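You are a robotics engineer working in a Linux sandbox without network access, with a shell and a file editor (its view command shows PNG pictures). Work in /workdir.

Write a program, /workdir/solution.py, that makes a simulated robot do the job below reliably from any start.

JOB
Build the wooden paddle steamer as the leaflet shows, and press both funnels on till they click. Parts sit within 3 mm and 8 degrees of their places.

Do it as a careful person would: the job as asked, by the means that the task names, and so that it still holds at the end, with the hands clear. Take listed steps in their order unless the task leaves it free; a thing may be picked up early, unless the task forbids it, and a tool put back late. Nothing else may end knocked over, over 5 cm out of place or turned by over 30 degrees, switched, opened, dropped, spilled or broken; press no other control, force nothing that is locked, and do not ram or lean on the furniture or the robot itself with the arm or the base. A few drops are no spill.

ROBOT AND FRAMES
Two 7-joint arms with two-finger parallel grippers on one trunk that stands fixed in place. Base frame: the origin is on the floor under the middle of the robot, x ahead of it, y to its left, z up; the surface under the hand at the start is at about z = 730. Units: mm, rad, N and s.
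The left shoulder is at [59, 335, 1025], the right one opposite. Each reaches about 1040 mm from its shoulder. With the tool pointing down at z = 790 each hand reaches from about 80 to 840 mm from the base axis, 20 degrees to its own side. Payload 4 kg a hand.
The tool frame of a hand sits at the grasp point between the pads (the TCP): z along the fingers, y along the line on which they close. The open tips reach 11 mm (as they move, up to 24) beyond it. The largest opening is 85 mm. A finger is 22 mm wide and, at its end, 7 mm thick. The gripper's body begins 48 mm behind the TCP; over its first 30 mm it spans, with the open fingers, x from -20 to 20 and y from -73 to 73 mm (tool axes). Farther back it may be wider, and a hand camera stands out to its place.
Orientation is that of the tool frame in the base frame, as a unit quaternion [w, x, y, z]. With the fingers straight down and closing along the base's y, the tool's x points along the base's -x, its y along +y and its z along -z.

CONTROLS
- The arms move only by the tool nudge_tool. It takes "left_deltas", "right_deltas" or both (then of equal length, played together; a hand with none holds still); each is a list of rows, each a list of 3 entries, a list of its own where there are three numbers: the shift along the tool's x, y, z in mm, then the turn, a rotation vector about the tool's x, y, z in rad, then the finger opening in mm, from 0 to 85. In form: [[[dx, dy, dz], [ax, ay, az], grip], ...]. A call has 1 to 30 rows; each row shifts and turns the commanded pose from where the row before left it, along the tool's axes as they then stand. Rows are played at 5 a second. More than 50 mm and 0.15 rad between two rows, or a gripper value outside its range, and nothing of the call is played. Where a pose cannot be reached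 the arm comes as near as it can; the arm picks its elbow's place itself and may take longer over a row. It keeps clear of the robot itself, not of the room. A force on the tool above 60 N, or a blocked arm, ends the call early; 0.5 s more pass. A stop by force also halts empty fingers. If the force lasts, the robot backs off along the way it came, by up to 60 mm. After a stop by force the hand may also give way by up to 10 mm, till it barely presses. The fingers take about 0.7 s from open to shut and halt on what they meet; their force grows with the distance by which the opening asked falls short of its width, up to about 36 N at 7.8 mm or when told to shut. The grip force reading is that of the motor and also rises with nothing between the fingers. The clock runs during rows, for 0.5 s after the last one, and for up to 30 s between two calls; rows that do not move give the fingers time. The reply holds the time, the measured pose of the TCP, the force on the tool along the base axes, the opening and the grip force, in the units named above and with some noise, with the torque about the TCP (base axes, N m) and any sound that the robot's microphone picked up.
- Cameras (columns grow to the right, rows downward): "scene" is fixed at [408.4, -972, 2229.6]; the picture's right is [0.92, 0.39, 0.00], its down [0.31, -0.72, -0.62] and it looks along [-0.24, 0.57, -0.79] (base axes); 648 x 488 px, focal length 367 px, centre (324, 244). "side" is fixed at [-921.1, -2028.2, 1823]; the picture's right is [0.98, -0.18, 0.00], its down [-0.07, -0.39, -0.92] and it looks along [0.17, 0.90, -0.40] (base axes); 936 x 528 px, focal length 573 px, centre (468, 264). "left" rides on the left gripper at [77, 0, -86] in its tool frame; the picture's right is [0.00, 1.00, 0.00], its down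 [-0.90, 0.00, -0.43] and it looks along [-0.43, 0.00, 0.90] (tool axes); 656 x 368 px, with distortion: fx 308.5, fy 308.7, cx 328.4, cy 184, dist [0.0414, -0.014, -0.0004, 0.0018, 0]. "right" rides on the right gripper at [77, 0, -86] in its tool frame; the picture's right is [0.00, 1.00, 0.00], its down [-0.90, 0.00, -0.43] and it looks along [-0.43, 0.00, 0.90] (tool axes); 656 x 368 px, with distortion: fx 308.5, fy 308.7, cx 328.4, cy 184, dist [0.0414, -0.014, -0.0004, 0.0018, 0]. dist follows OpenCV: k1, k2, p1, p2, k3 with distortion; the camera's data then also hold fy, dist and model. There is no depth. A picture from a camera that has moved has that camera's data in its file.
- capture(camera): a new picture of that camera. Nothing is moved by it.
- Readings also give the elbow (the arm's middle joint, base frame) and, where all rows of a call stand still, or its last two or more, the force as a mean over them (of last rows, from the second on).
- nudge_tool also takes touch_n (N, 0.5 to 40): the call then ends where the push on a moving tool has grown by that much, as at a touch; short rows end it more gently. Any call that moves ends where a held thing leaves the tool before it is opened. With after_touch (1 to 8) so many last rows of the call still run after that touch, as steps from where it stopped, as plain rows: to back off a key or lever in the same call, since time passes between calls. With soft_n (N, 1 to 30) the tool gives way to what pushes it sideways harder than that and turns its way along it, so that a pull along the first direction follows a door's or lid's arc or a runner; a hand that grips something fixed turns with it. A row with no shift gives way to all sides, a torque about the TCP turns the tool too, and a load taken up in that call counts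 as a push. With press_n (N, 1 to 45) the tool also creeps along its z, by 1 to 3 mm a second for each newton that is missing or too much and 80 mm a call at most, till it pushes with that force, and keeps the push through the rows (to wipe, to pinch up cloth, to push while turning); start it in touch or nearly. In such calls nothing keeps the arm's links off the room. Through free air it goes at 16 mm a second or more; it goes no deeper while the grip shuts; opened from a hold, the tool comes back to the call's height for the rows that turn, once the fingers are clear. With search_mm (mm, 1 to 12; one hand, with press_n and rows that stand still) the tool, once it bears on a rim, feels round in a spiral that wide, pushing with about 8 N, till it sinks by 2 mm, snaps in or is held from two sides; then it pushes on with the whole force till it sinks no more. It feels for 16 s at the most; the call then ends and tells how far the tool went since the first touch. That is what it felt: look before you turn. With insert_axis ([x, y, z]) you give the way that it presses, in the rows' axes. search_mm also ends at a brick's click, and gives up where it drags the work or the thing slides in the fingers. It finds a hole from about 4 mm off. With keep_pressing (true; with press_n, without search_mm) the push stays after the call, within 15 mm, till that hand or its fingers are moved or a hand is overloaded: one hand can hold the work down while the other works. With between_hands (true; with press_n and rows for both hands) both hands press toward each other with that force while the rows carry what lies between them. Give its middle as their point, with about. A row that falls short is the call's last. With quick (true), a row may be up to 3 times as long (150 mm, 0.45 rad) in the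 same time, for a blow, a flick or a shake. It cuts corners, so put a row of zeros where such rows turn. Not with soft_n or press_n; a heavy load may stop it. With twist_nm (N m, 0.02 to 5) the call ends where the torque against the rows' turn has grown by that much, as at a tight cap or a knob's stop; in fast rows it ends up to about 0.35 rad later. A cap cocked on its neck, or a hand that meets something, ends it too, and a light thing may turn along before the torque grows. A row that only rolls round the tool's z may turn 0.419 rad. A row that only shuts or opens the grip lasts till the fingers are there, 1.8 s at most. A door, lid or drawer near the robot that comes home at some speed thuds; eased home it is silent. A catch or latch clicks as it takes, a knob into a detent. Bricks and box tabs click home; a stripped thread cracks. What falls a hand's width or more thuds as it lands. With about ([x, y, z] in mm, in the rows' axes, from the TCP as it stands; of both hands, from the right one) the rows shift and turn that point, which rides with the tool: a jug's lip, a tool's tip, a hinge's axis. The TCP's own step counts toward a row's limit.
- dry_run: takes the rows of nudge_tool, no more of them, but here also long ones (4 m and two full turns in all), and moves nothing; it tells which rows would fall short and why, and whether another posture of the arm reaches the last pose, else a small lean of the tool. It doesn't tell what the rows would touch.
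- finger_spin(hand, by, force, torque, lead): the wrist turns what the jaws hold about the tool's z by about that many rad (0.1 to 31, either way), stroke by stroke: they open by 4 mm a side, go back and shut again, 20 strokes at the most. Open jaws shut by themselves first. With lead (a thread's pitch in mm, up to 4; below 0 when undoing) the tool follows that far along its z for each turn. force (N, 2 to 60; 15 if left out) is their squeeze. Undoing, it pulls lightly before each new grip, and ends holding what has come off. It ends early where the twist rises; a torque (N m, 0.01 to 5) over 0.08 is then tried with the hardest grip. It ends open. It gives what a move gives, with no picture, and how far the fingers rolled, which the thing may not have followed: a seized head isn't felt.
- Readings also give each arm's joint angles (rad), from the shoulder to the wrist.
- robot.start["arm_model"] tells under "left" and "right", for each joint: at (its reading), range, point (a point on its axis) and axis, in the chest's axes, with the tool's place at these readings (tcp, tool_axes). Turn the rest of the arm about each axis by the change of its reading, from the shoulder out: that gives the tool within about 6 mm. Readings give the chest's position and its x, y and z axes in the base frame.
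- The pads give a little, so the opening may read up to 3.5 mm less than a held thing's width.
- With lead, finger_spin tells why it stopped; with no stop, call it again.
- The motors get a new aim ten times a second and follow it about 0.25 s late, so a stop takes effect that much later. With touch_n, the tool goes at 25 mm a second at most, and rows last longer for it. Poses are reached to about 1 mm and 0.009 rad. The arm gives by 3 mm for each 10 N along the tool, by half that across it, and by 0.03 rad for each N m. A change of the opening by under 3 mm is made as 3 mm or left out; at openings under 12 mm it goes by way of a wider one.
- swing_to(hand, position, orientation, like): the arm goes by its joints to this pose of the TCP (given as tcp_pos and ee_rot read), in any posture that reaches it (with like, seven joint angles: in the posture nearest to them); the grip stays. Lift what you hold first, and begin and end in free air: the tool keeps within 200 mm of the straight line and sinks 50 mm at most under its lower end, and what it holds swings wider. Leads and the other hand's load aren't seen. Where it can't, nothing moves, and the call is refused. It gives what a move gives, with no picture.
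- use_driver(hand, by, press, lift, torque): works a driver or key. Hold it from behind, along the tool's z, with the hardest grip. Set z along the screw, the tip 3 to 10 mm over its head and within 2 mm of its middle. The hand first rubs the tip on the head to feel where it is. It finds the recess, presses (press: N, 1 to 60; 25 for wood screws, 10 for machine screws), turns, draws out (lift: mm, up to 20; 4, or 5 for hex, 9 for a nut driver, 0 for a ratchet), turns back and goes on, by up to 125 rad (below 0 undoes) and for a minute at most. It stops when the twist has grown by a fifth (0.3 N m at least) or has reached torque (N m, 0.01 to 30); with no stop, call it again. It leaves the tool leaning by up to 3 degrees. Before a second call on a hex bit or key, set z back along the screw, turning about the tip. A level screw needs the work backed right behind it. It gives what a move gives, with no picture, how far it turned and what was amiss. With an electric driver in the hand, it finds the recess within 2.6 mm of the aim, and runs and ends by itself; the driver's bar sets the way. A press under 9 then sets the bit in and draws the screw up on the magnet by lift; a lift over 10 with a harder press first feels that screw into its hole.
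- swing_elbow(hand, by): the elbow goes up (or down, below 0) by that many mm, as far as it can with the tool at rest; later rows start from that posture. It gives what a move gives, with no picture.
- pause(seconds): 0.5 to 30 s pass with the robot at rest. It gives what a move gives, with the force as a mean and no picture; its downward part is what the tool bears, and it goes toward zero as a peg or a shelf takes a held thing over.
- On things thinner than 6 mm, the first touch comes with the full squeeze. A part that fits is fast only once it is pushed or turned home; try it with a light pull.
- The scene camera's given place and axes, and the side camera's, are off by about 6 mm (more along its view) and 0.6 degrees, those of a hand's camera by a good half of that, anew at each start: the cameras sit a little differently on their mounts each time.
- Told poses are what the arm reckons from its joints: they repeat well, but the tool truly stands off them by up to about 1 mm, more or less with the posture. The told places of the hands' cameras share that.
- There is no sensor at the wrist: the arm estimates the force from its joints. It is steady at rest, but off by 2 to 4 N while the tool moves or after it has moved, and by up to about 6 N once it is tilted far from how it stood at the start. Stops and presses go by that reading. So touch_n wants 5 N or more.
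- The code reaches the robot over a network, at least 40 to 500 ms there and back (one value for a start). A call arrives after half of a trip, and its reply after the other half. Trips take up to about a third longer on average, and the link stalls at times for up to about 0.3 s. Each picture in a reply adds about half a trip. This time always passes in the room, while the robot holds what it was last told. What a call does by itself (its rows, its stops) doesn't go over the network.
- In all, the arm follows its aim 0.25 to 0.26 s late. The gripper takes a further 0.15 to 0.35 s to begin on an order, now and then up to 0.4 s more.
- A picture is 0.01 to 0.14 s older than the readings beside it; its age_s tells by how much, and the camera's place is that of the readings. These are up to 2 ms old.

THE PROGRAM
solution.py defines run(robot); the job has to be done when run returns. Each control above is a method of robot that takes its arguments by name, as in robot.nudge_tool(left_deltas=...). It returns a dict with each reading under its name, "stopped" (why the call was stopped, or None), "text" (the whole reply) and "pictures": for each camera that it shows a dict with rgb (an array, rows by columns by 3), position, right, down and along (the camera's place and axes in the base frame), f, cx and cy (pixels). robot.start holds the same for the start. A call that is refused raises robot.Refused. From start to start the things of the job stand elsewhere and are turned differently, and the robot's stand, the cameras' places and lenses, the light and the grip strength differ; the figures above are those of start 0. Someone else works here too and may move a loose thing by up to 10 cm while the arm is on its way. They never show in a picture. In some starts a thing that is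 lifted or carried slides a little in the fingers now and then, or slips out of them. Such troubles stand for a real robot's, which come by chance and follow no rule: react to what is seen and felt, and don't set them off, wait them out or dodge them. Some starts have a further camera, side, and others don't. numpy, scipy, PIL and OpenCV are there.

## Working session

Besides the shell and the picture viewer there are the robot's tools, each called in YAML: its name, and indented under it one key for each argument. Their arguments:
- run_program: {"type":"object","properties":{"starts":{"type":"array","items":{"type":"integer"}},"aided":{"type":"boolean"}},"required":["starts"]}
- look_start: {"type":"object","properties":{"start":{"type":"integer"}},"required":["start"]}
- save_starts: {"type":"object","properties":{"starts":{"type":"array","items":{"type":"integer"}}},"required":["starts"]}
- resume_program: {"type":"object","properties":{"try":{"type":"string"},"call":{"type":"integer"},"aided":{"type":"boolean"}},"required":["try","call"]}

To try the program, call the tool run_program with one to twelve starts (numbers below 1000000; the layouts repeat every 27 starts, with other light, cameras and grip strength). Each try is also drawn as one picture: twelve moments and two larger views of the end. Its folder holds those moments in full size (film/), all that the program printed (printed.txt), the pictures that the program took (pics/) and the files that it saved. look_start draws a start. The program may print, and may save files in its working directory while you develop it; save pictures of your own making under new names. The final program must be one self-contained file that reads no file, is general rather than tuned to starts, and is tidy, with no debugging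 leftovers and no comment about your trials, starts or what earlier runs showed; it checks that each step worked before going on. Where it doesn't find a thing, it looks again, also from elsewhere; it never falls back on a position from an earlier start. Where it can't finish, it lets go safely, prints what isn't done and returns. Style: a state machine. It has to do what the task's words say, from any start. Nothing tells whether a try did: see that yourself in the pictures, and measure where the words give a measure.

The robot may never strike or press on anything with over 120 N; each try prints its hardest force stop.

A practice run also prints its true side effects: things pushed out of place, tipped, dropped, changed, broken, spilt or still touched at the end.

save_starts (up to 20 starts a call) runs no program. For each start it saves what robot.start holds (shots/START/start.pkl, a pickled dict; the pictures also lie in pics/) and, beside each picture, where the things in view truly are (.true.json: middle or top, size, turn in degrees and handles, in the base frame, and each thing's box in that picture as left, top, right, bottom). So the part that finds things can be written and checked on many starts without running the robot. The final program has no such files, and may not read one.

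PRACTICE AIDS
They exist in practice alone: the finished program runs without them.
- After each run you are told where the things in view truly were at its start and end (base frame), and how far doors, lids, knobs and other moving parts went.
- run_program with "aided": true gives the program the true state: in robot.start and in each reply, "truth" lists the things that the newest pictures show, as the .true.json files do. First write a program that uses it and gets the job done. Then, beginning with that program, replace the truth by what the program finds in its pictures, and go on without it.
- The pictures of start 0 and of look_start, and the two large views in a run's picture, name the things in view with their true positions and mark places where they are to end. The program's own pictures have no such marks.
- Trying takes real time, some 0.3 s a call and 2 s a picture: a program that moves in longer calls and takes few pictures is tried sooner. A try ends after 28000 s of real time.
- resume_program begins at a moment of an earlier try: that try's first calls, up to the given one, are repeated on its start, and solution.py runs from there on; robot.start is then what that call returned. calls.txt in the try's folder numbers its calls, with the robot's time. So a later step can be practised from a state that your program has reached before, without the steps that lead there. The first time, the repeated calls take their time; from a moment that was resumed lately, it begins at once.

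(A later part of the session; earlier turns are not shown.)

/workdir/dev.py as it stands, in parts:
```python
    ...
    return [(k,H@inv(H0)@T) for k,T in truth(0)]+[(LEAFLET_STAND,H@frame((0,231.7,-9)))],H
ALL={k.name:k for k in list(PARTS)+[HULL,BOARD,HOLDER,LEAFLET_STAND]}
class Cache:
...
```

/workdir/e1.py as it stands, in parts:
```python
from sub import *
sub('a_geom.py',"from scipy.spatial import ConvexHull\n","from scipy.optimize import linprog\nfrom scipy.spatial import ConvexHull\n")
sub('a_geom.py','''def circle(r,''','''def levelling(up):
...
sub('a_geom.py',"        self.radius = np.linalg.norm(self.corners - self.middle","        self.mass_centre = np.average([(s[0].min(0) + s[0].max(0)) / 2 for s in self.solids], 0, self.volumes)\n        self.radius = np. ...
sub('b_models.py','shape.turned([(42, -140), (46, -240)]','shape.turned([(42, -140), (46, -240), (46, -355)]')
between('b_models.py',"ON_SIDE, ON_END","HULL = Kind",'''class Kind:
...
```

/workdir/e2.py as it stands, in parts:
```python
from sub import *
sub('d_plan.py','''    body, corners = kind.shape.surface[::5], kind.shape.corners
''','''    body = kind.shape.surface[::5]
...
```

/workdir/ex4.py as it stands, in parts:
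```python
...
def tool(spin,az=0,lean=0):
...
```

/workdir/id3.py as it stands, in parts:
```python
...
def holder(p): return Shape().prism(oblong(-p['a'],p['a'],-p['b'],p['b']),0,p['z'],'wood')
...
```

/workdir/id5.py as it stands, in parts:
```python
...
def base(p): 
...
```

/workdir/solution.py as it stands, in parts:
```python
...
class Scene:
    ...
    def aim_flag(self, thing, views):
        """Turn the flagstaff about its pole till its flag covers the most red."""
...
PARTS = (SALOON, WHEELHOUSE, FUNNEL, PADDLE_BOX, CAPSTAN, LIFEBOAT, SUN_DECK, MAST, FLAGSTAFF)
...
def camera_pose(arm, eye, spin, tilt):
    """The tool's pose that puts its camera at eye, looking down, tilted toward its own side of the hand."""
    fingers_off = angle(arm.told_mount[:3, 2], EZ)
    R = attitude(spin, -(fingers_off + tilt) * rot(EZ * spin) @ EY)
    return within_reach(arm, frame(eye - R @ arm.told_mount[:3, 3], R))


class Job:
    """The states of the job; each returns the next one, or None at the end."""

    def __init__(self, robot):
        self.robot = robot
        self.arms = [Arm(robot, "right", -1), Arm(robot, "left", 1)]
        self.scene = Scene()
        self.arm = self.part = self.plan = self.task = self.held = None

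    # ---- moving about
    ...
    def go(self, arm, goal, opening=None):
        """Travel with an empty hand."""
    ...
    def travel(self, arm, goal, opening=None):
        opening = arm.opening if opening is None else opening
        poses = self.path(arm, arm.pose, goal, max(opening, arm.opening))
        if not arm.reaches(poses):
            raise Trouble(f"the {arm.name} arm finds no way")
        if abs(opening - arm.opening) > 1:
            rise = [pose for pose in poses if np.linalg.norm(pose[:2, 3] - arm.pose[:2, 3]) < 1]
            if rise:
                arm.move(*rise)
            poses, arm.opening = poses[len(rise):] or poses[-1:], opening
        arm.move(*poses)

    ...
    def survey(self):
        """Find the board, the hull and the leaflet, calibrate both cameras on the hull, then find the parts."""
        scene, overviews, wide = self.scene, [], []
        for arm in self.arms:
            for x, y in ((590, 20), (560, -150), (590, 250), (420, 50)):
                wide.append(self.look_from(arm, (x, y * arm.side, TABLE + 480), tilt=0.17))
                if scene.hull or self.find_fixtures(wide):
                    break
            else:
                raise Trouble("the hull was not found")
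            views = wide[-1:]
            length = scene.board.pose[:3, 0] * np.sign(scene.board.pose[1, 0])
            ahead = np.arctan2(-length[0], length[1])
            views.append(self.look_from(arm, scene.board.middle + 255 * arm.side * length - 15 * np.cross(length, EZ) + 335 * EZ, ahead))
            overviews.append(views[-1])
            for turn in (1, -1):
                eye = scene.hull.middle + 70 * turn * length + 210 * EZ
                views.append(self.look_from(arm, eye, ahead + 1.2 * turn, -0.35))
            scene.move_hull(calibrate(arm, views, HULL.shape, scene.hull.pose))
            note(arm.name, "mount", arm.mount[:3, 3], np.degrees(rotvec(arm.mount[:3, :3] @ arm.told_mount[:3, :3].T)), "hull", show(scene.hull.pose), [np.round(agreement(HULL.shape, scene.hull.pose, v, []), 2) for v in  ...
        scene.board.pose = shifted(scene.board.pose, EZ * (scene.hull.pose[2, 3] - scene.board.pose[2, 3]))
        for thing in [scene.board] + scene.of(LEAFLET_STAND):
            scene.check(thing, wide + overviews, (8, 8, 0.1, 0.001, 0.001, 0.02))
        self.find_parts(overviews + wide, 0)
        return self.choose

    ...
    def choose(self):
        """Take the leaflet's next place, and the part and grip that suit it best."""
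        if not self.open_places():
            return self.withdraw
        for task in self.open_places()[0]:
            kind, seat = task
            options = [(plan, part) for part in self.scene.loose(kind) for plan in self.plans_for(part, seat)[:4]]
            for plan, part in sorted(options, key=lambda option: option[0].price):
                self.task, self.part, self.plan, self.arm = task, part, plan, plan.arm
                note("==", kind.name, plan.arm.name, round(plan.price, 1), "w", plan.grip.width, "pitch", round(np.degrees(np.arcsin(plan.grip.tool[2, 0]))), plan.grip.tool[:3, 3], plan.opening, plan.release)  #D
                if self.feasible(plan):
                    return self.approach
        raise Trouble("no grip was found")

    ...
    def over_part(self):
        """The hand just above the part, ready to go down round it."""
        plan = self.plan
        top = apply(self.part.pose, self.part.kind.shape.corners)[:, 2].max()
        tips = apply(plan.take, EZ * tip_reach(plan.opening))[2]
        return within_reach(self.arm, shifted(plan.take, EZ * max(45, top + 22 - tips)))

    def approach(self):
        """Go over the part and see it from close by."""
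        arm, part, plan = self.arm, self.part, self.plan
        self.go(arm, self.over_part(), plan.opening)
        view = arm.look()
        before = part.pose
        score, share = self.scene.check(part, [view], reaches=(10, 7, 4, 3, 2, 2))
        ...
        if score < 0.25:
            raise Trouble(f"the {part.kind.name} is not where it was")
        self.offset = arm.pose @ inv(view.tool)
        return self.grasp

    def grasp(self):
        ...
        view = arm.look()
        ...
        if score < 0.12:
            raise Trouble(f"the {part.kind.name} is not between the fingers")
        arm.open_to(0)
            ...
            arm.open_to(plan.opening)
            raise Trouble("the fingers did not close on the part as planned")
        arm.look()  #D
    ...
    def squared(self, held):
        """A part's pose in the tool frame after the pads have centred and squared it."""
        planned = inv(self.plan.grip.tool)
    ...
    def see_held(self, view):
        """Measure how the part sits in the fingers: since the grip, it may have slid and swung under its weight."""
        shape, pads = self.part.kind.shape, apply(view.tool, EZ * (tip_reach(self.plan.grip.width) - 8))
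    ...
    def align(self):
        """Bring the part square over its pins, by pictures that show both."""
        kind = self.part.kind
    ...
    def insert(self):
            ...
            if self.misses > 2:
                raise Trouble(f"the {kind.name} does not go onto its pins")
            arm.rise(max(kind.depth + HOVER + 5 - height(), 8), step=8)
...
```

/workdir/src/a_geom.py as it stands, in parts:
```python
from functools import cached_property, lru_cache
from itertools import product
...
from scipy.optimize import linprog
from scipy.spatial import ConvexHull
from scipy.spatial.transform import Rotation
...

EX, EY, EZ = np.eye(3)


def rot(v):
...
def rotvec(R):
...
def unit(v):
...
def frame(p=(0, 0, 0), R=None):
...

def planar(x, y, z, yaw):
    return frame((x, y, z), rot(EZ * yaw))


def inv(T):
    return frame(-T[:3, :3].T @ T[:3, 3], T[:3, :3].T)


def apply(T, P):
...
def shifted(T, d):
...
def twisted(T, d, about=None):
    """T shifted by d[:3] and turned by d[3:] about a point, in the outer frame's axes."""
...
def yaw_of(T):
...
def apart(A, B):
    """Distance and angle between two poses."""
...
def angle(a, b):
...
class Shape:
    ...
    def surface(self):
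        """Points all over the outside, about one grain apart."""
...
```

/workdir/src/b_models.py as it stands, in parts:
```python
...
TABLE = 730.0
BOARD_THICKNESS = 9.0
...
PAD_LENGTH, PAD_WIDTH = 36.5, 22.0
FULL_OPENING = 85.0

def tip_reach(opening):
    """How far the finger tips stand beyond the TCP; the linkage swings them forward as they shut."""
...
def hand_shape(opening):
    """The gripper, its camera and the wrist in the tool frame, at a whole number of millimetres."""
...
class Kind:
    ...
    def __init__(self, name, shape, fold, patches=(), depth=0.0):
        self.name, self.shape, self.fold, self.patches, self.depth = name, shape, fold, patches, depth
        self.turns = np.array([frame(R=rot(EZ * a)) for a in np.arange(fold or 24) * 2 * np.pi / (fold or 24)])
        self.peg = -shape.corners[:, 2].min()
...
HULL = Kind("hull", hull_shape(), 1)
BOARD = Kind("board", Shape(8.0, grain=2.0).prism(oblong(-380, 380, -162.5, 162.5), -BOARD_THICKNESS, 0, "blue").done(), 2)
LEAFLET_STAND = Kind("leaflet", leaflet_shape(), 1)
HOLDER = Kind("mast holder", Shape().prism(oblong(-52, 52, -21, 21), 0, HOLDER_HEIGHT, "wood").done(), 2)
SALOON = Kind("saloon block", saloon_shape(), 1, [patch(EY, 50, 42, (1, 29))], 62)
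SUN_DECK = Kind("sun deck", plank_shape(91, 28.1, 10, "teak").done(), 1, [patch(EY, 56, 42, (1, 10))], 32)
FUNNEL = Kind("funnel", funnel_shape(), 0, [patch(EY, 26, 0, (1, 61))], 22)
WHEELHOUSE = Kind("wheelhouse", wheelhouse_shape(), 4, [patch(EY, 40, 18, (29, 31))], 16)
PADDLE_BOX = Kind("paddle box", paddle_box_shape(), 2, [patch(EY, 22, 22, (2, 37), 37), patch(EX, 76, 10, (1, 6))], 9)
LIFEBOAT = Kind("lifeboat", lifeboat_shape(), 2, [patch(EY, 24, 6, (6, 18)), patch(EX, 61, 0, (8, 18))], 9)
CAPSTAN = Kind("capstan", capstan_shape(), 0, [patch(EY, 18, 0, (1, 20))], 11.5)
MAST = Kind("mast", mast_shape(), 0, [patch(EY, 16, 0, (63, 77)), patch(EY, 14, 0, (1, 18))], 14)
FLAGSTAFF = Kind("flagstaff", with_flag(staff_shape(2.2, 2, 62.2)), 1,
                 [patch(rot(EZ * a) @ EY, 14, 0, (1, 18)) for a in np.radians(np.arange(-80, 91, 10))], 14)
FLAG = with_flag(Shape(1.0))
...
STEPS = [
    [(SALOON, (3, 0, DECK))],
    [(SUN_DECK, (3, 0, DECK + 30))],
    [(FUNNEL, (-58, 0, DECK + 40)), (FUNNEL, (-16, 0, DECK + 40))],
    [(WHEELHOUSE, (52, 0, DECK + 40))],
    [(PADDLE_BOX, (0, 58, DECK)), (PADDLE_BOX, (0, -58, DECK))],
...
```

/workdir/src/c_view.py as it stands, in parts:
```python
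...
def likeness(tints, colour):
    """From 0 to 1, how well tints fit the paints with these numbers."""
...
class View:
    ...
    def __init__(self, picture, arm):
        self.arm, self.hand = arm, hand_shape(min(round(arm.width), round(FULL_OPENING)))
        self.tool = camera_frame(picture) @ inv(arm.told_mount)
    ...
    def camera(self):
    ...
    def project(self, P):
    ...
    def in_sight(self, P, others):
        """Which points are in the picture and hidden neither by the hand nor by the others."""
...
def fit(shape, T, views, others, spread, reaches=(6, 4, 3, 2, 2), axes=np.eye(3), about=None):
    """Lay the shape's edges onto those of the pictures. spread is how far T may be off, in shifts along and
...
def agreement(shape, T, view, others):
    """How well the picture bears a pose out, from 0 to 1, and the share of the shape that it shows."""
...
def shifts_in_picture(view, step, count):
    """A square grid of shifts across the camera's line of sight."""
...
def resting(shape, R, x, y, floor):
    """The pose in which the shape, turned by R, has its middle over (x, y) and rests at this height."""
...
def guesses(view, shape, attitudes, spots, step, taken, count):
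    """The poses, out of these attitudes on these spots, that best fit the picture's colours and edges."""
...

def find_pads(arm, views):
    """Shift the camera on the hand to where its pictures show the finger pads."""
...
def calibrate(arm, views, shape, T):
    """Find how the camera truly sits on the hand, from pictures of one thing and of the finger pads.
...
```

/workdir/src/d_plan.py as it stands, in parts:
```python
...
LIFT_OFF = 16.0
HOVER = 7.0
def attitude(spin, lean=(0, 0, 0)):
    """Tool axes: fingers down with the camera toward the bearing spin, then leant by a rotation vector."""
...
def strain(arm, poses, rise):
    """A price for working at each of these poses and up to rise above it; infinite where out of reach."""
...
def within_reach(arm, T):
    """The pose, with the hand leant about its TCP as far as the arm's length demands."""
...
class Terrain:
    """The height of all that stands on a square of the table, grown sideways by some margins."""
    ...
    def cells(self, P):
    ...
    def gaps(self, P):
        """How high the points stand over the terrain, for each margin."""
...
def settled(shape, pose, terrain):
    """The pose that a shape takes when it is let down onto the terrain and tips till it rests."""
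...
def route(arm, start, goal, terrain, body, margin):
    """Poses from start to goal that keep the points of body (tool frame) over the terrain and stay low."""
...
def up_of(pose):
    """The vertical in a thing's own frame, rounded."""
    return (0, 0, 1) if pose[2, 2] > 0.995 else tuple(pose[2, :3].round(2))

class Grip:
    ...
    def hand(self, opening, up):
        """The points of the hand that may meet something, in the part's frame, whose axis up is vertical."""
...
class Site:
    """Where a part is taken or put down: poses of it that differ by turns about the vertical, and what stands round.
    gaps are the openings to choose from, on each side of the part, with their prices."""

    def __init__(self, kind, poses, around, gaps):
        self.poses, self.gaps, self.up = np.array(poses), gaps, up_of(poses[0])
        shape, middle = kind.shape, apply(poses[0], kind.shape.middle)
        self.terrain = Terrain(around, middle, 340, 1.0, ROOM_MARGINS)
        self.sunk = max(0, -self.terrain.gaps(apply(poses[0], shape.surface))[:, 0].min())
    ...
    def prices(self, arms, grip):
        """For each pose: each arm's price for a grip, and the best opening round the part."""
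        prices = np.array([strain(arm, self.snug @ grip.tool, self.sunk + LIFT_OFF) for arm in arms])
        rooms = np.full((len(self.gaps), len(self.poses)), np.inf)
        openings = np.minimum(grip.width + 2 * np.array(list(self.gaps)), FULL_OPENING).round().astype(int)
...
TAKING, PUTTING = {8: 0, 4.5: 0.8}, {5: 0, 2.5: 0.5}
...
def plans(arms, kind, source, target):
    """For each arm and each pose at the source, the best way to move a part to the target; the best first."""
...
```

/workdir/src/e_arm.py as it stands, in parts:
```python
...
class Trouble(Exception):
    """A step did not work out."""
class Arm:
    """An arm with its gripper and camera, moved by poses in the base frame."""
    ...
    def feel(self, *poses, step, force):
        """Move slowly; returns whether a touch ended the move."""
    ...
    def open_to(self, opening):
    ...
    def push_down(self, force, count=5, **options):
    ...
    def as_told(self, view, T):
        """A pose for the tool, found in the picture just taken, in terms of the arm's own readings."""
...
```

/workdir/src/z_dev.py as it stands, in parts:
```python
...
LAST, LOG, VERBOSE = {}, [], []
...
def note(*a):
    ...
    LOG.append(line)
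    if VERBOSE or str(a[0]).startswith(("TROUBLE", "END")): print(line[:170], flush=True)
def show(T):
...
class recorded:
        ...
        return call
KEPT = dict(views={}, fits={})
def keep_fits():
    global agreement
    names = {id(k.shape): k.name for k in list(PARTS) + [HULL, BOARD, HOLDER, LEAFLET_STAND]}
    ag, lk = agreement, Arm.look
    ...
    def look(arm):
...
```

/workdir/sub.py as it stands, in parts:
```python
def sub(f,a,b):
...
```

```bash
cd /workdir && cat > src/e_scene.py <<'E'


# ---------------------------------------------------------------- what stands where

# How far a pose may be off: shifts along and turns about the base axes.
SLIGHT = (1.5, 1.5, 0.7, 0.002, 0.002, 0.008)
STANDING = (4, 4, 0.7, 0.004, 0.004, 0.08)
LEANING = (4, 4, 3, 0.08, 0.08, 0.08)
FOUND, GONE = 0.27, 0.17

# What to look for, the easiest first, and how many there are.
KIT = {SALOON: 1, WHEELHOUSE: 1, FUNNEL: 2, PADDLE_BOX: 2, CAPSTAN: 1, LIFEBOAT: 1, SUN_DECK: 1, HOLDER: 1, MAST: 1,
       FLAGSTAFF: 1}


class Thing:
    """One thing on the table. seat is its pose in the hull's frame, once it is in its place."""

    def __init__(self, kind, pose=None):
        self.kind, self.pose, self.spread = kind, pose, STANDING
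        self.seat, self.clicked, self.presses = None, False, 0

    @property
    def item(self):
        return self.kind.shape, self.pose

    @property
    def middle(self):
        return apply(self.pose, self.kind.shape.middle)

    def like_poses(self):
        """Its poses that look the same: all if its axis stands, else the one with its x axis most upward."""
        poses = self.pose @ self.kind.turns
        if abs(self.pose[2, 2]) > UPRIGHT:
            return poses
        if not self.kind.fold:
            return [self.pose @ yawed(np.arctan2(self.pose[2, 1], self.pose[2, 0]))]
        return [max(poses, key=lambda pose: pose[2, 0])]


class Scene:
    """The things on the table, as the pictures showed them."""

    def __init__(self):
        self.things, self.ghosts = [], []
        self.board = self.hull = None

    def of(self, kind):
        return [thing for thing in self.things if thing.kind is kind]

    def loose(self, kind):
        return [thing for thing in self.of(kind) if thing.seat is None]

    def seated(self):
        return [thing for thing in self.things if thing.seat is not None]

    def missing(self):
        return [kind for kind, count in KIT.items() if len(self.of(kind)) < count]

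    def open_steps(self):
        """The leaflet's steps that are not done, each with its empty places."""
        steps = [[(kind, frame(seat)) for kind, seat in step
                  if not any(np.allclose(seat, thing.seat[:3, 3], atol=1) for thing in self.seated())] for step in STEPS]
        return [step for step in steps if step]

    def items(self, *without):
        return [thing.item for thing in self.things if thing not in without]

    def screens(self, thing, pose):
        """What may hide a thing at this pose; the hull takes its parts along."""
        riders = self.seated() if thing is self.hull else []
        return self.items(thing, self.board, *riders) + [(rider.kind.shape, pose @ rider.seat) for rider in riders]

    def move(self, thing, pose):
        thing.pose = pose
        if thing not in self.things:
            self.things.append(thing)
        if thing is self.hull:
            for rider in self.seated():
                rider.pose = pose @ rider.seat

    def forget(self, thing):
        self.things.remove(thing)
        self.ghosts.append(thing)

    def note_seat(self, part):
        """Count a part as in its place if its pose says so."""
        kind = part.kind
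        for seat in (seat for step in self.open_steps() for other, seat in step if other is kind):
            turn = yaw_of(inv(self.hull.pose @ seat) @ part.pose)
            seat = seat @ yawed(np.round(turn * kind.fold / (2 * np.pi)) * 2 * np.pi / kind.fold if kind.fold else turn)
            off = inv(self.hull.pose @ seat) @ part.pose
            note("   seat", kind.name, show(off))  #D
            if np.hypot(*off[:2, 3]) < 3 and abs(off[2, 3]) < 3.5 and off[2, 2] > UPRIGHT and abs(yaw_of(off)) < 0.08:
                part.seat, part.pose = seat, self.hull.pose @ seat

    # ---- following what is known

    def rate(self, thing, pose, views):
        """How well the pictures bear a pose out, near ones counting more, and the most that one of them shows."""
        shape, screens = thing.kind.shape, self.screens(thing, pose)
        poses = [fit(shape, pose, [view], screens, SLIGHT, (3, 2))[0] if len(views) > 1 else pose for view in views]
        scores, shares = np.array([agreement(shape, T, view, screens) for T, view in zip(poses, views)]).T
        weights = shares / [np.sum((view.camera[:3, 3] - pose[:3, 3]) ** 2) for view in views]
        return scores @ weights / (weights.sum() + 1e-12), shares.max()

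    def tried(self, thing, start, views, spread, reaches=(6, 4, 3, 2, 2)):
        """Fit a thing from a pose on; returns its rating and the pose."""
        pose = fit(thing.kind.shape, start, views, self.screens(thing, start), spread, reaches)[0]
        if thing.kind is FLAGSTAFF and pose[2, 2] > 0.98:
            pose = aim_flag(pose, views, self.screens(thing, pose))
        return *self.rate(thing, pose, views), pose

    def check(self, thing, views, spread=None):
        """Fit a thing anew, near where it was. Returns whether it may still be there."""
        spread = thing.spread if spread is None else spread
        score, share, pose = self.tried(thing, thing.pose, views, spread)
        if share < 0.03:
            return True
        if score < 0.45:
            shifts = shifts_in_picture(views[0], 1.5 * spread[0], 1)
            other = max((self.tried(thing, shifted(thing.pose, shift * (1, 1, 0)), views, spread) for shift in shifts),
                        key=lambda entry: entry[0])
            if other[0] > 1.2 * score:
                score, share, pose = other
        note("   check", thing.kind.name, round(score, 2), round(share, 2), show(inv(thing.pose) @ pose))  #D
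        if score > GONE:
            self.move(thing, pose)
        return score > GONE or share < (0.12 if thing is self.hull else 0.4)

    def review(self, views):
        """Fit anew what the pictures show of the loose things, and forget those that are gone."""
        if not self.check(self.hull, views):
            self.search(self.hull, views, (self.hull.pose, 160, 160))
        for thing in [thing for kind in KIT for thing in self.loose(kind)]:
            if not self.check(thing, views):
                self.forget(thing)

    # ---- finding what is not

    def find_board(self, views):
        """The blue oblong on the table; its y axis points away from the robot."""
        top = TABLE + BOARD_THICKNESS
        found = []
        for view in views:
            blue = ((likeness(view.tints, 0) > 0.6) & view.valid).astype(np.uint8)
            _, labels, stats, _ = cv2.connectedComponentsWithStats(cv2.morphologyEx(blue, cv2.MORPH_OPEN, np.ones((3, 3))))
            if len(stats) > 1 and stats[1:, 4].max() > 0.02 * blue.size:
                v, u = np.nonzero(labels == 1 + stats[1:, 4].argmax())
                rays = np.c_[(np.c_[u, v] - view.centre) / view.focal, np.ones(len(u))] @ view.camera[:3, :3].T
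                found.append((view.camera[:3, 3] + rays * (top - view.camera[2, 3]) / rays[:, 2:])[:, :2])
        if found:
            middle, sides, turn = cv2.minAreaRect(np.vstack(found).astype(np.float32))
            note("board", np.round(middle), np.round(sides), round(turn))  #D
            if abs(np.sort(sides)[::-1] - np.ptp(BOARD.shape.corners, axis=0)[:2]).max() < 40:
                pose = planar(*middle, top, np.radians((turn + 90 * (sides[1] > sides[0])) % 180 - 180))
                self.board = Thing(BOARD)
                self.move(self.board, fit(BOARD.shape, pose, views, [], (15, 15, 0.5, 0.002, 0.002, 0.03), (8, 5, 3, 2))[0])

    def candidates(self, thing, views, area, attitude, on=(), swing=np.pi):
        """Rated poses of a thing that rests in this attitude within an area (pose, half length, half width),
        on the table, the board or the things named by on, turned from the area's axes by no more than swing."""
        kind, shape, (middle, *halves) = thing.kind, thing.kind.shape, area
        step = 3.0 if kind.peg else max(4.0, shape.radius / 9)
        x, y = np.meshgrid(*(np.arange(-half, half + 0.1, step) for half in halves))
        spots = apply(middle, np.c_[x.ravel(), y.ravel(), np.zeros(x.size)])
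        ground = Terrain([base.item for base in (self.board, *on)], middle[:3, 3], np.hypot(*halves) + 10, 3.0, (0,))
        spots[:, 2] -= ground.gaps(spots)[:, 0] + kind.peg * (attitude[2, 2] > UPRIGHT)
        fold = kind.fold if abs(attitude[2, 2]) > UPRIGHT else 1
        yaws = np.arange(-swing / fold, swing / fold, 1.3 * step / shape.radius) if fold else [0]
        turns = [rot(EZ * (yaw_of(middle) + yaw)) @ attitude for yaw in yaws]
        taken = self.items(thing, self.board, *on, *self.seated() * (thing is self.hull))
        spread = (step, step, 1.0, 0.004, 0.004, step / shape.radius)
        for view in views:
            poses = guesses(view, shape, turns, spots, step, taken, 4)
            if poses and fold == 1 and swing == np.pi:
                poses.append(twisted(poses[0], np.r_[0, 0, 0, np.pi * EZ], apply(poses[0], shape.middle)))
            for pose in poses:
                reach = max(4, 1.2 * step * view.focal[0] / np.linalg.norm(apply(pose, shape.middle) - view.camera[:3, 3]))
                reaches = np.maximum(reach * np.array([1, 0.7, 0.4, 0.25, 0, 0]), 2)
                yield self.tried(thing, pose, [view], spread, reaches)

    def search(self, thing, views, area, tumbled=False, swing=np.pi):
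        """Look for a thing within an area. If tumbled, it may also lie or lean anyhow, or hang on its pins.
        Returns whether it was found."""
        kind, shape = thing.kind, thing.kind.shape
        supports = [other for other in self.things if other.kind in (HULL, SALOON, SUN_DECK, HOLDER)] * tumbled
        if kind.peg:
            ways = [((holder.pose, 42, 6), np.eye(3), [holder]) for holder in self.of(HOLDER)]
        else:
            ways = [(area, np.eye(3), supports)]
        ways += [(area, attitude, supports) for attitude in kind.attitudes if tumbled and attitude[2, 2] < UPRIGHT]

        def merit(score, share, pose):
            doubts = sum(ghost.kind is kind and np.linalg.norm(ghost.middle - apply(pose, shape.middle)) < 8
                         and angle(ghost.pose[:3, 2], pose[:3, 2]) < 0.3 for ghost in self.ghosts)
            return score * min(1, share / 0.7) * 0.75 ** doubts * (1 if pose[2, 2] > UPRIGHT else 0.88)

        starts = []
        for way in ways:
            best = []
            for *_, pose in sorted(self.candidates(thing, views, *way, swing), key=lambda entry: -merit(*entry)):
                if len(best) < 4 and not any(np.less(apart(pose, other), (5, 0.15)).all() for other in best):
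                    best.append(pose)
            starts += best
        rated = [(self.tried(thing, pose, views, STANDING), STANDING) for pose in starts]
        if tumbled:
            ground = Terrain(self.items(), area[0][:3, 3], np.hypot(*area[1:]) + 100, 2.0, (0,))
            rated.sort(key=lambda entry: -merit(*entry[0]))
            starts = [start for (*_, pose), _ in rated[:5] for start in (pose, settled(shape, pose, ground))]
            starts += [shifted(self.hull.pose @ seat, EZ * z) for step in self.open_steps()[:1] for other, seat in step
                       if other is kind for z in np.arange(0, kind.depth + 4, 5)]
            rated += [(self.tried(thing, pose, views, LEANING, (8, 6, 4, 3, 2, 2)), LEANING) for pose in starts]
        merits = [merit(*entry) * (1 if spread is STANDING else 0.85) for entry, spread in rated]
        note("search", kind.name, np.sort(merits)[::-1][:7])  #D
        if max(merits, default=0) < FOUND:
            return False
        (*_, pose), thing.spread = rated[np.argmax(merits)]
        note("   found", show(pose), "up", pose[2, :3], "leaning" * (thing.spread is LEANING))  #D
        self.move(thing, pose)
        return True

    def find_parts(self, views, area, tumbled=False):
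        """Look for all that is missing."""
        for kind in self.missing():
            while kind in self.missing() and self.search(Thing(kind), views, area, tumbled and kind is not HOLDER):
                continue

    def free_spots(self, part):
        """A few spots on and before the board, far from each other and from all but this part."""
        radius, (length, width) = part.kind.shape.radius, BOARD.shape.corners.max(0)[:2]
        grid = np.array(list(product(np.arange(-length, length, 20), np.arange(-width - 100, width, 20), [0])))
        inside = np.minimum(length - abs(grid[:, 0]), width - abs(grid[:, 1]))
        spots = apply(self.board.pose, grid) - np.outer(inside < 0, BOARD_THICKNESS * EZ)
        others = np.vstack([apply(pose, shape.surface[::10]) for shape, pose in self.items(part, self.board)])
        room = KDTree(others[:, :2]).query(spots[:, :2])[0] - radius
        merit = np.minimum(room, 70) + 25 * (inside > 0) - 0.05 * np.linalg.norm(spots - part.middle, axis=1)
        merit[(room < 15) | (abs(inside) < radius + 5)] = -np.inf
        found = []
        while len(found) < 4 and np.isfinite(merit.max()):
            found.append(spots[merit.argmax()])
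            merit[np.linalg.norm(spots - found[-1], axis=1) < 130] = -np.inf
        return found
E
cat > e3.py <<'E'
from sub import *
sub('a_geom.py','from scipy.spatial import ConvexHull','from scipy.spatial import ConvexHull, KDTree')
sub('a_geom.py','''EX, EY, EZ = np.eye(3)
''','''EX, EY, EZ = np.eye(3)
UPRIGHT = 0.995
''')
sub('a_geom.py','''def planar(x, y, z, yaw):
    return frame((x, y, z), rot(EZ * yaw))
''','''def planar(x, y, z, yaw):
    return frame((x, y, z), rot(EZ * yaw))


def yawed(yaw):
    return planar(0, 0, 0, yaw)
''')
sub('b_models.py','np.array([frame(R=rot(EZ * a)) for a in np.arange(fold or 24) * 2 * np.pi / (fold or 24)])','np.array([yawed(a) for a in np.linspace(0, 2 * np.pi, fold or 24, endpoint=False)])')
sub('d_plan.py','pose[2, 2] > 0.995','pose[2, 2] > UPRIGHT')
sub('c_view.py','''def find_pads(arm, views):''','''def aim_flag(pose, views, others):
    """An upright flagstaff's pose, turned about its pole to where the pictures show its flag."""
    P, normals, colours = FLAG.paint

    def redness(turn):
        T, total = pose @ yawed(turn), 0
        for view, seen in zip(views, [view.in_sight(apply(T, P[:150]), others) for view in views]):
            sight = apply(inv(T), view.camera[:3, 3]) - P[:150]
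            area = np.maximum((sight * normals[:150]).sum(1), 0) / np.linalg.norm(sight, axis=1) ** 3
            total += (area * seen) @ (likeness(view.tints[view.cells(view.project(apply(T, P[:150])))], colours[0]) - 0.15)
        return total

    turn = max(np.radians(np.arange(-180, 180, 6)), key=redness)
    pose = pose @ yawed(turn * (redness(turn) > 1.3 * max(redness(0), 0)))
    flag = fit(FLAG, pose, views, others, (0.5, 0.5, 1, 0.002, 0.002, 0.15), (4, 3, 2, 2), about=apply(pose, FLAG.middle * EZ))[0]
    return pose @ yawed(yaw_of(inv(pose) @ flag))


def find_pads(arm, views):''')
sub('d_plan.py','''    gaps are the openings to choose from, on each side of the part, with their prices."""

    def __init__(self, kind, poses, around, gaps):
        self.poses, self.gaps, self.up = np.array(poses), gaps, up_of(poses[0])
''','''    gaps are the openings to choose from, on each side of the part, with their prices.
    failed lists the arms and tool poses with which something has gone wrong."""

    def __init__(self, kind, poses, around, gaps, failed):
        self.poses, self.gaps, self.failed, self.up = np.array(poses), gaps, failed, up_of(poses[0])
''')
sub('d_plan.py','''        prices = np.array([strain(arm, self.snug @ grip.tool, self.sunk + LIFT_OFF) for arm in arms])
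''','''        tools = self.snug @ grip.tool
        prices = np.array([strain(arm, tools, self.sunk + LIFT_OFF) for arm in arms])
        for arm, T in self.failed:
            near = np.linalg.norm(tools[:, :3, 3] - T[:3, 3], axis=1) < 30
            prices[arms.index(arm)] += 3 * (near & ((tools[:, :3, :3] * T[:3, :3]).sum((1, 2)) > 2.95))
''')
E
python e3.py
cat > src/f_job.py <<'E'


# ---------------------------------------------------------------- the job

TRAVEL_MARGIN = 12.0
MOST_SETBACKS = 8


class OutOfReach(Trouble):
    """A dry run found no way; nothing has moved."""


def camera_pose(arm, eye, spin, tilt):
    """The tool's pose that puts its camera at eye, looking down, tilted toward its own side of the hand."""
    fingers_off = angle(arm.told_mount[:3, 2], EZ)
    R = attitude(spin, -(fingers_off + tilt) * rot(EZ * spin) @ EY)
    return within_reach(arm, frame(eye - R @ arm.told_mount[:3, 3], R))


def rest_pose(arm):
    return frame(arm.shoulder * (1, 1, 0) + (340, 170 * arm.side, TABLE + 290), attitude(0.3 * arm.side))


class Job:
    """The states of the job; each returns the next one, or None at the end."""

    def __init__(self, robot):
        self.arms = [Arm(robot, "right", -1), Arm(robot, "left", 1)]
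        self.arm, self.scene, self.surveyed = self.arms[0], Scene(), False
        self.part = self.plan = self.seat = None    # what is moved, how, and to which pose on the hull, if to any
        self.turn = self.offset = None              # from the part's pose to the plan's, and from pictures to readings
        self.gripped = self.held = self.put = None  # the part in the tool frame, at first and now; the tool at the seat
        self.spot = None                            # where to look first for what is missing
        self.failed = []
        self.setbacks = self.misses = self.most_placed = 0

    def after(self, state):
        """The state that follows trouble in this one."""
        placed = len(self.scene.seated())
        self.setbacks = 1 if placed > self.most_placed else self.setbacks + 1
        self.most_placed = max(placed, self.most_placed)
        if state == self.withdraw:
            return self.report
        if state == self.give_up:
            return self.withdraw
        return self.recover if self.setbacks <= MOST_SETBACKS else self.give_up

    # ---- moving about

    def obstacles(self, middle, *without):
        return Terrain(self.scene.items(*without), middle, 700, 3.0, (TRAVEL_MARGIN,))

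    def path(self, arm, start, goal, opening, held=None):
        """A route over all that is known; a long one also keeps high enough for what may not be."""
        body = hand_shape(round(opening)).surface[::2]
        if held is not None:
            body = np.vstack([body, apply(held, self.part.kind.shape.surface[::7])])
        terrain = self.obstacles((start[:3, 3] + goal[:3, 3]) / 2, self.part if held is not None else None)
        if np.linalg.norm(goal[:2, 3] - start[:2, 3]) > 60:
            np.maximum(terrain.layers, TABLE + (128 if held is None else 63), out=terrain.layers)
        return route(arm, start, goal, terrain, body, TRAVEL_MARGIN)

    def travel(self, arm, goal, opening):
        """Go somewhere with an empty hand, which takes its new opening once it is clear."""
        poses = self.path(arm, arm.pose, goal, max(opening, arm.opening))
        if not arm.reaches(poses):
            raise OutOfReach(f"the {arm.name} arm finds no way")
        if abs(opening - arm.opening) > 1:
            rise = [pose for pose in poses if np.linalg.norm(pose[:2, 3] - arm.pose[:2, 3]) < 1]
            if rise:
                arm.move(*rise)
            poses, arm.opening = poses[len(rise):] or poses[-1:], opening
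        arm.move(*poses)

    def make_way(self, arm):
        """Move the other arm aside."""
        for other in self.arms:
            if other is not arm and apart(other.pose, rest_pose(other))[0] > 30:
                self.travel(other, rest_pose(other), other.opening)

    def look_from(self, arm, eye, spin=0.0, tilt=0.0):
        pose = camera_pose(arm, np.asarray(eye, float), spin, tilt)
        clearance = self.obstacles(pose[:3, 3]).gaps(apply(pose, hand_shape(FULL_OPENING).surface)).min()
        self.make_way(arm)
        self.travel(arm, within_reach(arm, shifted(pose, EZ * max(0, 25 - clearance))), FULL_OPENING)
        return arm.look()

    def tour(self, spot):
        """Pictures of a spot from up to three sides."""
        arms = sorted(self.arms, key=lambda arm: np.linalg.norm(arm.shoulder - spot) - 100 * (arm is self.arm))
        views, twist = [], 0.2 * (self.setbacks % 3 - 1)
        for arm, (spin, tilt) in product(arms, ((1.2, -0.4), (0, 0.25), (-1.2, -0.4), (0, -0.3))):
            sight = rot(EZ * (spin + twist)) @ (np.sin(tilt + 0.1), 0, -np.cos(tilt + 0.1))
            if len(views) < 3:
                with suppress(OutOfReach):
                    views.append(self.look_from(arm, spot - 320 * sight, spin + twist, tilt))
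                    self.arm = arm
        if not views:
            raise Trouble("no camera gets there")
        return views

    # ---- finding things

    def survey(self):
        """Find the board and the hull, calibrate both cameras on the hull, then find the leaflet and the parts."""
        self.scene = scene = Scene()
        wide = []
        for arm in self.arms:
            self.arm, arm.mount = arm, arm.told_mount
            for x, y in ((590, 20), (560, -150), (590, 250), (420, 50)):
                wide.append(self.look_from(arm, (x - 10 * self.setbacks, y * arm.side, TABLE + 480), tilt=0.17))
                if scene.hull or self.find_hull(wide):
                    break
            else:
                raise Trouble("the hull was not found")
            wide.append(self.calibrate_camera(arm, wide[-1]))
        scene.board.pose = shifted(scene.board.pose, EZ * (scene.hull.pose[2, 3] - scene.board.pose[2, 3]))
        scene.check(scene.board, wide, (8, 8, 0.1, 0.001, 0.001, 0.02))
        scene.search(Thing(LEAFLET_STAND), wide, (scene.board.pose @ frame((0, 300, 0)), 250, 80), swing=0.25)
        scene.find_parts(wide, (scene.board.pose, 380, 162))
        self.surveyed = True
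        return self.look_around if scene.missing() else self.choose

    def find_hull(self, views):
        scene, hull = self.scene, Thing(HULL)
        if not scene.board:
            scene.find_board(views)
        if scene.board and scene.search(hull, views, (scene.board.pose, 260, 160)):
            scene.hull = hull
        return bool(scene.hull)

    def calibrate_camera(self, arm, first):
        """Take three more pictures for it, and return the one that shows this arm's half of the board."""
        scene = self.scene
        board, ahead = scene.board.pose, yaw_of(scene.board.pose) + np.pi / 2
        views = [self.look_from(arm, apply(board, (-255 * arm.side, -15, 330)), ahead)]
        for turn in (1, -1):
            views.append(self.look_from(arm, scene.hull.middle + board[:3, :3] @ (-70 * turn, 0, 210), ahead + 1.2 * turn, -0.35))
        scene.move(scene.hull, calibrate(arm, [first] + views, HULL.shape, scene.hull.pose))
        scores = [agreement(HULL.shape, scene.hull.pose, view, [])[0] for view in [first] + views]
        note(arm.name, "mount", arm.mount[:3, 3], np.degrees(rotvec(arm.mount[:3, :3] @ arm.told_mount[:3, :3].T)), "hull", show(scene.hull.pose), np.array(scores))  #D
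        if min(scores) < 0.3:
            raise Trouble(f"the {arm.name} camera's pictures of the hull disagree")
        return views[0]

    def look_around(self):
        """See what has changed where something went wrong; while anything is missing, look farther afield."""
        scene = self.scene
        places = [(0, 0), (-250, 0), (250, 0)] + [(-420, -60), (-200, -260), (200, -260), (420, -60)] * (self.setbacks > 1)
        spots = [apply(scene.board.pose, (x, y, 0)) for x, y in places]
        if self.spot is not None:
            spots = [self.spot] + sorted(spots, key=lambda spot: np.linalg.norm(spot - self.spot))
        for spot in spots:
            views = self.tour(np.r_[spot[:2], TABLE + 30])
            scene.review(views)
            scene.find_parts(views, (frame(spot), 210, 210), tumbled=True)
            for part in [part for kind in KIT for part in scene.loose(kind)]:
                scene.note_seat(part)
            if not scene.missing():
                break
        self.spot = None
        return self.choose

    # ---- planning

    def choose(self):
        """Take the leaflet's next place, and the part and grip that suit it best."""
        scene = self.scene
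        self.plan = None
        for self.part in scene.of(FUNNEL):
            if self.part.seat is not None and not self.part.clicked and self.part.presses < 2:
                return self.press
        self.part = None
        if not scene.open_steps():
            return self.inspect
        step = scene.open_steps()[0]
        for kind, seat in step:
            if self.adopt(scene.loose(kind), scene.hull.pose @ seat @ kind.turns, True):
                return self.approach
        for kind, seat in step:
            for part in scene.loose(kind):
                if any(self.adopt([part], *stopover) for stopover in self.stopovers(part, scene.hull.pose @ seat)):
                    self.setbacks += 1
                    return self.approach
        raise Trouble(f"no {step[0][0].name} can be taken")

    def site(self, part, poses, gaps):
        return Site(part.kind, poses, self.scene.items(part), gaps, self.failed)

    def adopt(self, parts, goals, on_hull):
        """Take up the best plan that brings one of the parts to one of the goals and passes a dry run."""
        sites = [(part, self.site(part, part.like_poses(), TAKING), self.site(part, goals, PUTTING)) for part in parts]
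        for _ in range(5):
            options = [(plan, part) for part, source, target in sites for plan in plans(self.arms, part.kind, source, target)]
            if not options:
                return False
            plan, part = min(options, key=lambda option: option[0].price + 0.3 * (option[0].arm is not self.arm))
            self.plan, self.part, self.arm, self.turn = plan, part, plan.arm, inv(part.pose) @ plan.start
            self.seat = inv(self.scene.hull.pose) @ plan.goal if on_hull else None
            note("==", part.kind.name, plan.arm.name, round(plan.price, 1), "w", plan.grip.width, "lean", [round(np.degrees(angle(-EZ, (T @ plan.grip.tool)[:3, 2]))) for T in (plan.start, plan.goal)], plan.grip.tool[:3, 3], plan.opening, plan.release, "" if on_hull else "STOPOVER " + show(plan.goal))  #D
            if self.feasible():
                return True
            self.failed += [(plan.arm, pose @ plan.grip.tool) for pose in (plan.start, plan.goal)]
        return False

    def feasible(self):
        arm, plan = self.arm, self.plan
        take, put = plan.start @ plan.grip.tool, plan.goal @ plan.grip.tool
        lifted, hover = shifted(take, EZ * plan.lift), shifted(put, EZ * (self.part.kind.depth + HOVER))
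        self.make_way(arm)
        poses = self.path(arm, arm.pose, self.over_part(), plan.opening) + [take, lifted]
        return arm.reaches(poses + self.path(arm, lifted, hover, plan.grip.width, inv(plan.grip.tool)) + [put])

    def stopovers(self, part, seat):
        """Where to put down a part that no grip brings straight to its seat, so that it can be taken better."""
        kind, yaws = part.kind, np.linspace(0, 2 * np.pi, 24, endpoint=False)
        if self.setbacks > MOST_SETBACKS:
            return
        if kind is FLAGSTAFF and np.linalg.norm(part.pose[:3, 3] - seat[:3, 3]) > 5:
            yield [seat @ yawed(yaw) for yaw in yaws], True
        target = self.site(part, seat @ kind.turns, PUTTING)
        for attitude_there, spot in product(kind.attitudes, self.scene.free_spots(part)):
            poses = [resting(kind.shape, rot(EZ * yaw) @ attitude_there, *spot) for yaw in yaws]
            turns = kind.turns if attitude_there[2, 2] > UPRIGHT else [np.eye(4)]
            onward = plans(self.arms, kind, self.site(part, poses, TAKING), target)
            if onward:
                yield [plan.start @ turn for plan in onward[:6] for turn in turns], False
            elif attitude_there[2, 2] > part.pose[2, 2] + 0.5:
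                yield poses, False

    # ---- taking a part

    def take_pose(self):
        return self.part.pose @ self.turn @ self.plan.grip.tool

    def over_part(self):
        """The hand just above the part, ready to go down round it."""
        take = self.take_pose()
        top = apply(self.part.pose, self.part.kind.shape.corners)[:, 2].max()
        tips = apply(take, EZ * tip_reach(self.plan.opening))[2]
        return within_reach(self.arm, shifted(take, EZ * max(45, top + 22 - tips)))

    def approach(self):
        """Go over the part and see it from close by."""
        arm, part, planned = self.arm, self.part, self.take_pose()
        self.spot = part.middle
        self.travel(arm, self.over_part(), self.plan.opening)
        view = arm.look()
        if not self.scene.check(part, [view]):
            self.scene.forget(part)
            raise Trouble(f"the {part.kind.name} is not where it was")
        self.offset = arm.pose @ inv(view.tool)
        if np.greater(apart(planned, self.take_pose()), (5, 0.12)).any() and self.setbacks < MOST_SETBACKS:
            self.setbacks += 1
            return self.choose
        return self.grasp

    def grasp(self):
        """Go down round the part, feeling for anything in the way, and shut the fingers."""
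        arm, part, plan = self.arm, self.part, self.plan
        take = self.offset @ self.take_pose()
        self.failed.append((arm, take))
        way = [within_reach(arm, shifted(take, EZ * z)) for z in np.linspace(arm.pose[2, 3] - take[2, 3], 0, 8)]
        arm.move(way[0])
        if arm.feel(*way, step=5, force=9):
            arm.feel(take, step=3, force=9)
        note("at take", show(inv(take) @ arm.pose), arm.force)  #D
        if np.greater(apart(arm.pose, take), (3, 0.05)).any():
            raise Trouble("the fingers did not get down round the part")
        view = arm.look()
        if not self.scene.check(part, [view], np.multiply(part.spread, 0.6)):
            raise Trouble(f"the {part.kind.name} is not between the fingers")
        arm.open_to(0)
        note("width", arm.width, arm.force)  #D
        if not (arm.holding and -4 < arm.width - plan.grip.width < 2):
            arm.open_to(plan.opening)
            raise Trouble("the fingers did not close on the part as planned")
        self.failed.pop()
        self.held = self.gripped = self.squared(inv(view.tool) @ part.pose @ self.turn)
        arm.clicked, self.misses = False, 0
        return self.carry

    def squared(self, held):
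        """A part's pose in the tool frame after the pads have centred and squared it."""
        planned = inv(self.plan.grip.tool)
        change = held @ inv(planned)
        centre = apply(planned, self.part.kind.shape.middle)
        shift = (apply(change, centre) - centre) * (1, 0, 1)
        return twisted(planned, np.r_[shift, rotvec(change[:3, :3]) * EY], centre)

    def carry(self):
        """Lift the part and bring it over its goal."""
        arm, plan = self.arm, self.plan
        arm.rise(plan.lift, step=10)
        height = 25 + (self.part.kind.peg if self.seat is None else self.part.kind.depth)
        hover = within_reach(arm, shifted(plan.goal @ inv(self.held), EZ * height))
        inject(self, hover)  #D
        arm.move(*self.path(arm, arm.pose, hover, plan.grip.width, self.held))
        return self.set_down if self.seat is None else self.align

    def see_held(self, view):
        """Measure how the part sits in the fingers: since the grip, it may have slid and swung under its weight."""
        shape, pads = self.part.kind.shape, apply(view.tool, EZ * (tip_reach(self.plan.grip.width) - 8))
        across = view.tool[:3, 1]
        level = unit(np.cross(across, EZ))
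        axes = np.column_stack([level, across, np.cross(level, across)])

        def tried(start, spread):
            pose = fit(shape, start, [view], [], spread, (4, 3, 2, 2), axes, pads)[0]
            return agreement(shape, pose, view, [])[0], pose

        firm, loose = (0.5, 0.6, 0.8, 0.005, 0.012, 0.005), (0.6, 0.6, 3, 0.005, 0.06, 0.005)
        score, pose = tried(view.tool @ self.gripped, firm)
        starts = [twisted(view.tool @ self.gripped, np.r_[-drop * EZ, swing * across], pads)
                  for drop, swing in product((-9, -6, -3, 0, 3, 6, 9, 13), (-0.1, 0, 0.1))] + [view.tool @ self.held]
        best, slid = max((tried(start, loose) for start in starts), key=lambda entry: entry[0])
        note("held", round(score, 2), show(inv(view.tool) @ pose @ inv(self.gripped)), round(best, 2), show(inv(view.tool) @ slid @ inv(self.gripped)))  #D
        if best > max(1.2 * score, 0.3):
            pose = slid
        if self.part.kind is FLAGSTAFF and self.seat is not None:
            before = pose  #D
            pose = aim_flag(pose, [view], [])
            note("   flag", show(inv(before) @ pose))  #D
        self.held, self.part.pose = inv(view.tool) @ pose, pose

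    # ---- putting it down

    def sight(self):
        """See the held part and the hull, and work out the tool's pose at the seat. Returns how the part stands to it."""
        arm, scene = self.arm, self.scene
        view = arm.look()
        self.see_held(view)
        if not (scene.check(scene.hull, [view], SLIGHT) or scene.check(scene.hull, [view])):
            raise Trouble("the hull is not where it was")
        goal = scene.hull.pose @ self.seat
        if not self.part.kind.fold:
            goal = goal @ yawed(yaw_of(inv(goal) @ self.part.pose))
        self.put = arm.as_told(view, goal @ inv(self.held))
        note("   off", show(inv(goal) @ self.part.pose))  #D
        return inv(goal) @ self.part.pose

    def align(self):
        """Bring the part square over its pins, by pictures that show both."""
        kind = self.part.kind
        for attempt in range(4):
            off = self.sight()
            miss = np.linalg.norm(off[:2, 3]) + np.linalg.norm(rotvec(off[:3, :3])) * 0.5 * kind.shape.radius
            if attempt and miss < 1.5 and off[2, 3] < kind.depth + HOVER + 3:
                break
            self.arm.move(shifted(self.put, EZ * (kind.depth + HOVER - 2)), step=15)
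        return self.insert

    def insert(self):
        """Lower the part onto its pins, feeling for them where it hangs, and push it home."""
        arm, kind = self.arm, self.part.kind

        def height():
            return arm.pose[2, 3] - self.put[2, 3]

        touched = arm.feel(shifted(self.put, EZ * (height() - 2)), shifted(self.put, -2 * EZ), step=max(2, height() / 24), force=12)
        note("insert", touched, arm.pose[:3, 3] - self.put[:3, 3], arm.force)  #D
        searched = False
        for _ in range(6):
            before = height()
            arm.push_down(12, min(30, 4 + int(max(before, 0) / 2)))
            stuck = before - height() < 2
            if height() < 4 or stuck and searched:
                break
            if stuck:
                arm.push_down(10, search_mm=3 + self.misses)
                searched = True
        note("left", arm.pose[:3, 3] - self.put[:3, 3])  #D
        if height() < 4 and (kind is FUNNEL and not arm.clicked or height() > 2):
            arm.push_down(20)
        if kind is FUNNEL and arm.clicked or self.misses > 1 and height() < 4 or self.sight()[2, 3] < 4:
            return self.release
        self.misses += 1
        if self.misses > 3:
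            self.failed.append((arm, self.put))
            raise Trouble(f"the {kind.name} does not go onto its pins")
        arm.rise(max(kind.depth + HOVER + 5 - height(), 8), step=8)
        return self.align

    def let_go(self, pose):
        self.part.pose, self.spot = pose, pose[:3, 3]
        self.arm.open_to(self.plan.release)
        self.held = None
        self.arm.rise(60)

    def release(self):
        """Let go, and see that the part has stayed in its place."""
        arm, part, scene = self.arm, self.part, self.scene
        home = scene.hull.pose @ self.seat
        part.clicked, part.spread = arm.clicked, LEANING
        self.let_go(home)
        view = arm.look()
        scene.check(scene.hull, [view], SLIGHT)
        scene.move(part, scene.hull.pose @ self.seat)
        if part.kind is FUNNEL and part.clicked or scene.check(part, [view], (2, 2, 2, 0.02, 0.02, 0.05)):
            scene.note_seat(part)
        if part.seat is None:
            raise Trouble(f"the {part.kind.name} is not seen in its place")
        return self.choose

    def set_down(self):
        """Put the part down for a new grip."""
        arm, goal = self.arm, self.plan.goal
        view = arm.look()
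        self.see_held(view)
        put = arm.as_told(view, goal @ inv(self.held))
        arm.move(shifted(put, EZ * (self.part.kind.peg + 10)), step=15)
        arm.feel(shifted(put, -4 * EZ), step=2, force=7)
        self.let_go(view.tool @ inv(arm.as_told(view, view.tool)) @ arm.pose @ self.held)
        return self.look_around

    def press(self):
        """Press on top of a funnel with shut fingers, harder and harder, till it clicks."""
        scene, funnel = self.scene, self.part
        funnel.presses += 1

        def touching(arm, offset=np.eye(4)):
            top = apply(offset @ funnel.pose, EZ * FUNNEL.shape.corners[:, 2].max())
            R = within_reach(arm, frame(top + 45 * EZ, attitude(0)))[:3, :3]
            return frame(top - R[:, 2] * tip_reach(0), R)

        self.arm = arm = min(self.arms, key=lambda arm: np.linalg.norm(arm.shoulder - funnel.middle) - 60 * (arm is self.arm))
        self.spot = funnel.middle
        self.make_way(arm)
        self.travel(arm, shifted(touching(arm), 25 * EZ), 60)
        view = arm.look()
        if not scene.check(scene.hull, [view], SLIGHT):
            raise Trouble("the hull is not where it was")
        touch = touching(arm, arm.pose @ inv(view.tool))
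        arm.open_to(0)
        arm.clicked = False
        arm.move(shifted(touch, 10 * EZ), step=15)
        arm.feel(shifted(touch, -4 * EZ), step=2, force=8)
        for force in (20, 28, 36, 45):
            if not arm.clicked:
                arm.push_down(force)
        funnel.clicked = arm.clicked
        arm.rise(30)
        return self.choose

    # ---- trouble and the end

    def recover(self):
        """Put back what is still held; then rise and look."""
        arm = self.arm
        if self.held is not None and arm.holding:
            self.plan.goal, self.plan.release, self.seat = self.plan.start, self.plan.opening, None
            self.plan.lift = self.part.kind.depth + LIFT_OFF
            return self.carry
        if self.held is not None:
            self.spot, self.held = arm.pose[:3, 3], None
            self.scene.things.remove(self.part)
        for arm in self.arms:
            if arm.pose[2, 3] < TABLE + 220:
                arm.rise(50)
        return self.look_around if self.surveyed else self.survey

    def inspect(self):
        """See the whole steamer once more."""
        scene = self.scene
        views = self.tour(scene.hull.middle)
        scene.review(views)
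        for part in scene.seated():
            score, share = scene.rate(part, part.pose, views)
            note("inspect", part.kind.name, round(score, 2), round(share, 2))  #D
            if score < 0.1 and share > 0.5 and not part.clicked:
                part.seat, self.spot = None, part.middle
                raise Trouble(f"the {part.kind.name} has left its place")
        return self.withdraw

    def give_up(self):
        """Lower what is still held till it rests on something, and let go."""
        arm = self.arm
        if self.held is not None and arm.holding:
            down = shifted(arm.pose, EZ * (TABLE - arm.pose[2, 3]))
            arm.feel(down, step=5, force=7)
            self.let_go(arm.pose @ self.held)
        return self.withdraw

    def withdraw(self):
        for arm in self.arms:
            self.travel(arm, rest_pose(arm), arm.opening)
        return self.report

    def report(self):
        scene = self.scene
        undone = [f"the {kind.name} is not in its place" for step in scene.open_steps() for kind, _ in step]
        undone += ["a funnel has not clicked" for part in scene.seated() if part.kind is FUNNEL and not part.clicked]
        print("Not done: " + "; ".join(undone) if undone else "The steamer is built.")


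def run(robot):
    robot = recorded(robot)  #D
    job = Job(robot)
    state = job.survey
    while state:
        try:
            state = state()
        except (Trouble, robot.Refused) as trouble:
            note("TROUBLE", state.__name__, trouble, show(job.arm.pose))  #D
            print(f"{state.__name__}: {trouble}")
            state = job.after(state)
E
cat > e4.py <<'E'
from sub import *
sub('a_geom.py','from functools import','from contextlib import suppress\nfrom functools import')
sub('b_models.py','FULL_OPENING = 85.0','FULL_OPENING = 85')
sub('c_view.py','min(round(arm.width), round(FULL_OPENING))','min(round(arm.width), FULL_OPENING)')
sub('z_dev.py','if VERBOSE or str(a[0]).startswith(("TROUBLE", "END")): print','if VERBOSE or str(a[0]).startswith(("END", "INJECT")): print')
sub('z_dev.py','for k in list(PARTS) + [HULL, BOARD, HOLDER, LEAFLET_STAND]}','for k in list(KIT) + [HULL, BOARD, LEAFLET_STAND]}')
sub('z_dev.py','KEPT = dict(','''def inject(job, hover): pass
KEPT = dict(''')
E
python e4.py; sed -i 's/list(PARTS)+\[HULL,BOARD,HOLDER,LEAFLET_STAND\]/list(KIT)+[HULL,BOARD,LEAFLET_STAND]/' dev.py; python build.py; python - <<'E'
from dev import *
C=Cache('15.13');print(sorted(C.d['views'])[:14])
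E
```

```text
1967 lines
[7, 10, 13, 16, 21, 24, 27, 30, 35, 38, 40, 43, 45, 51]
```

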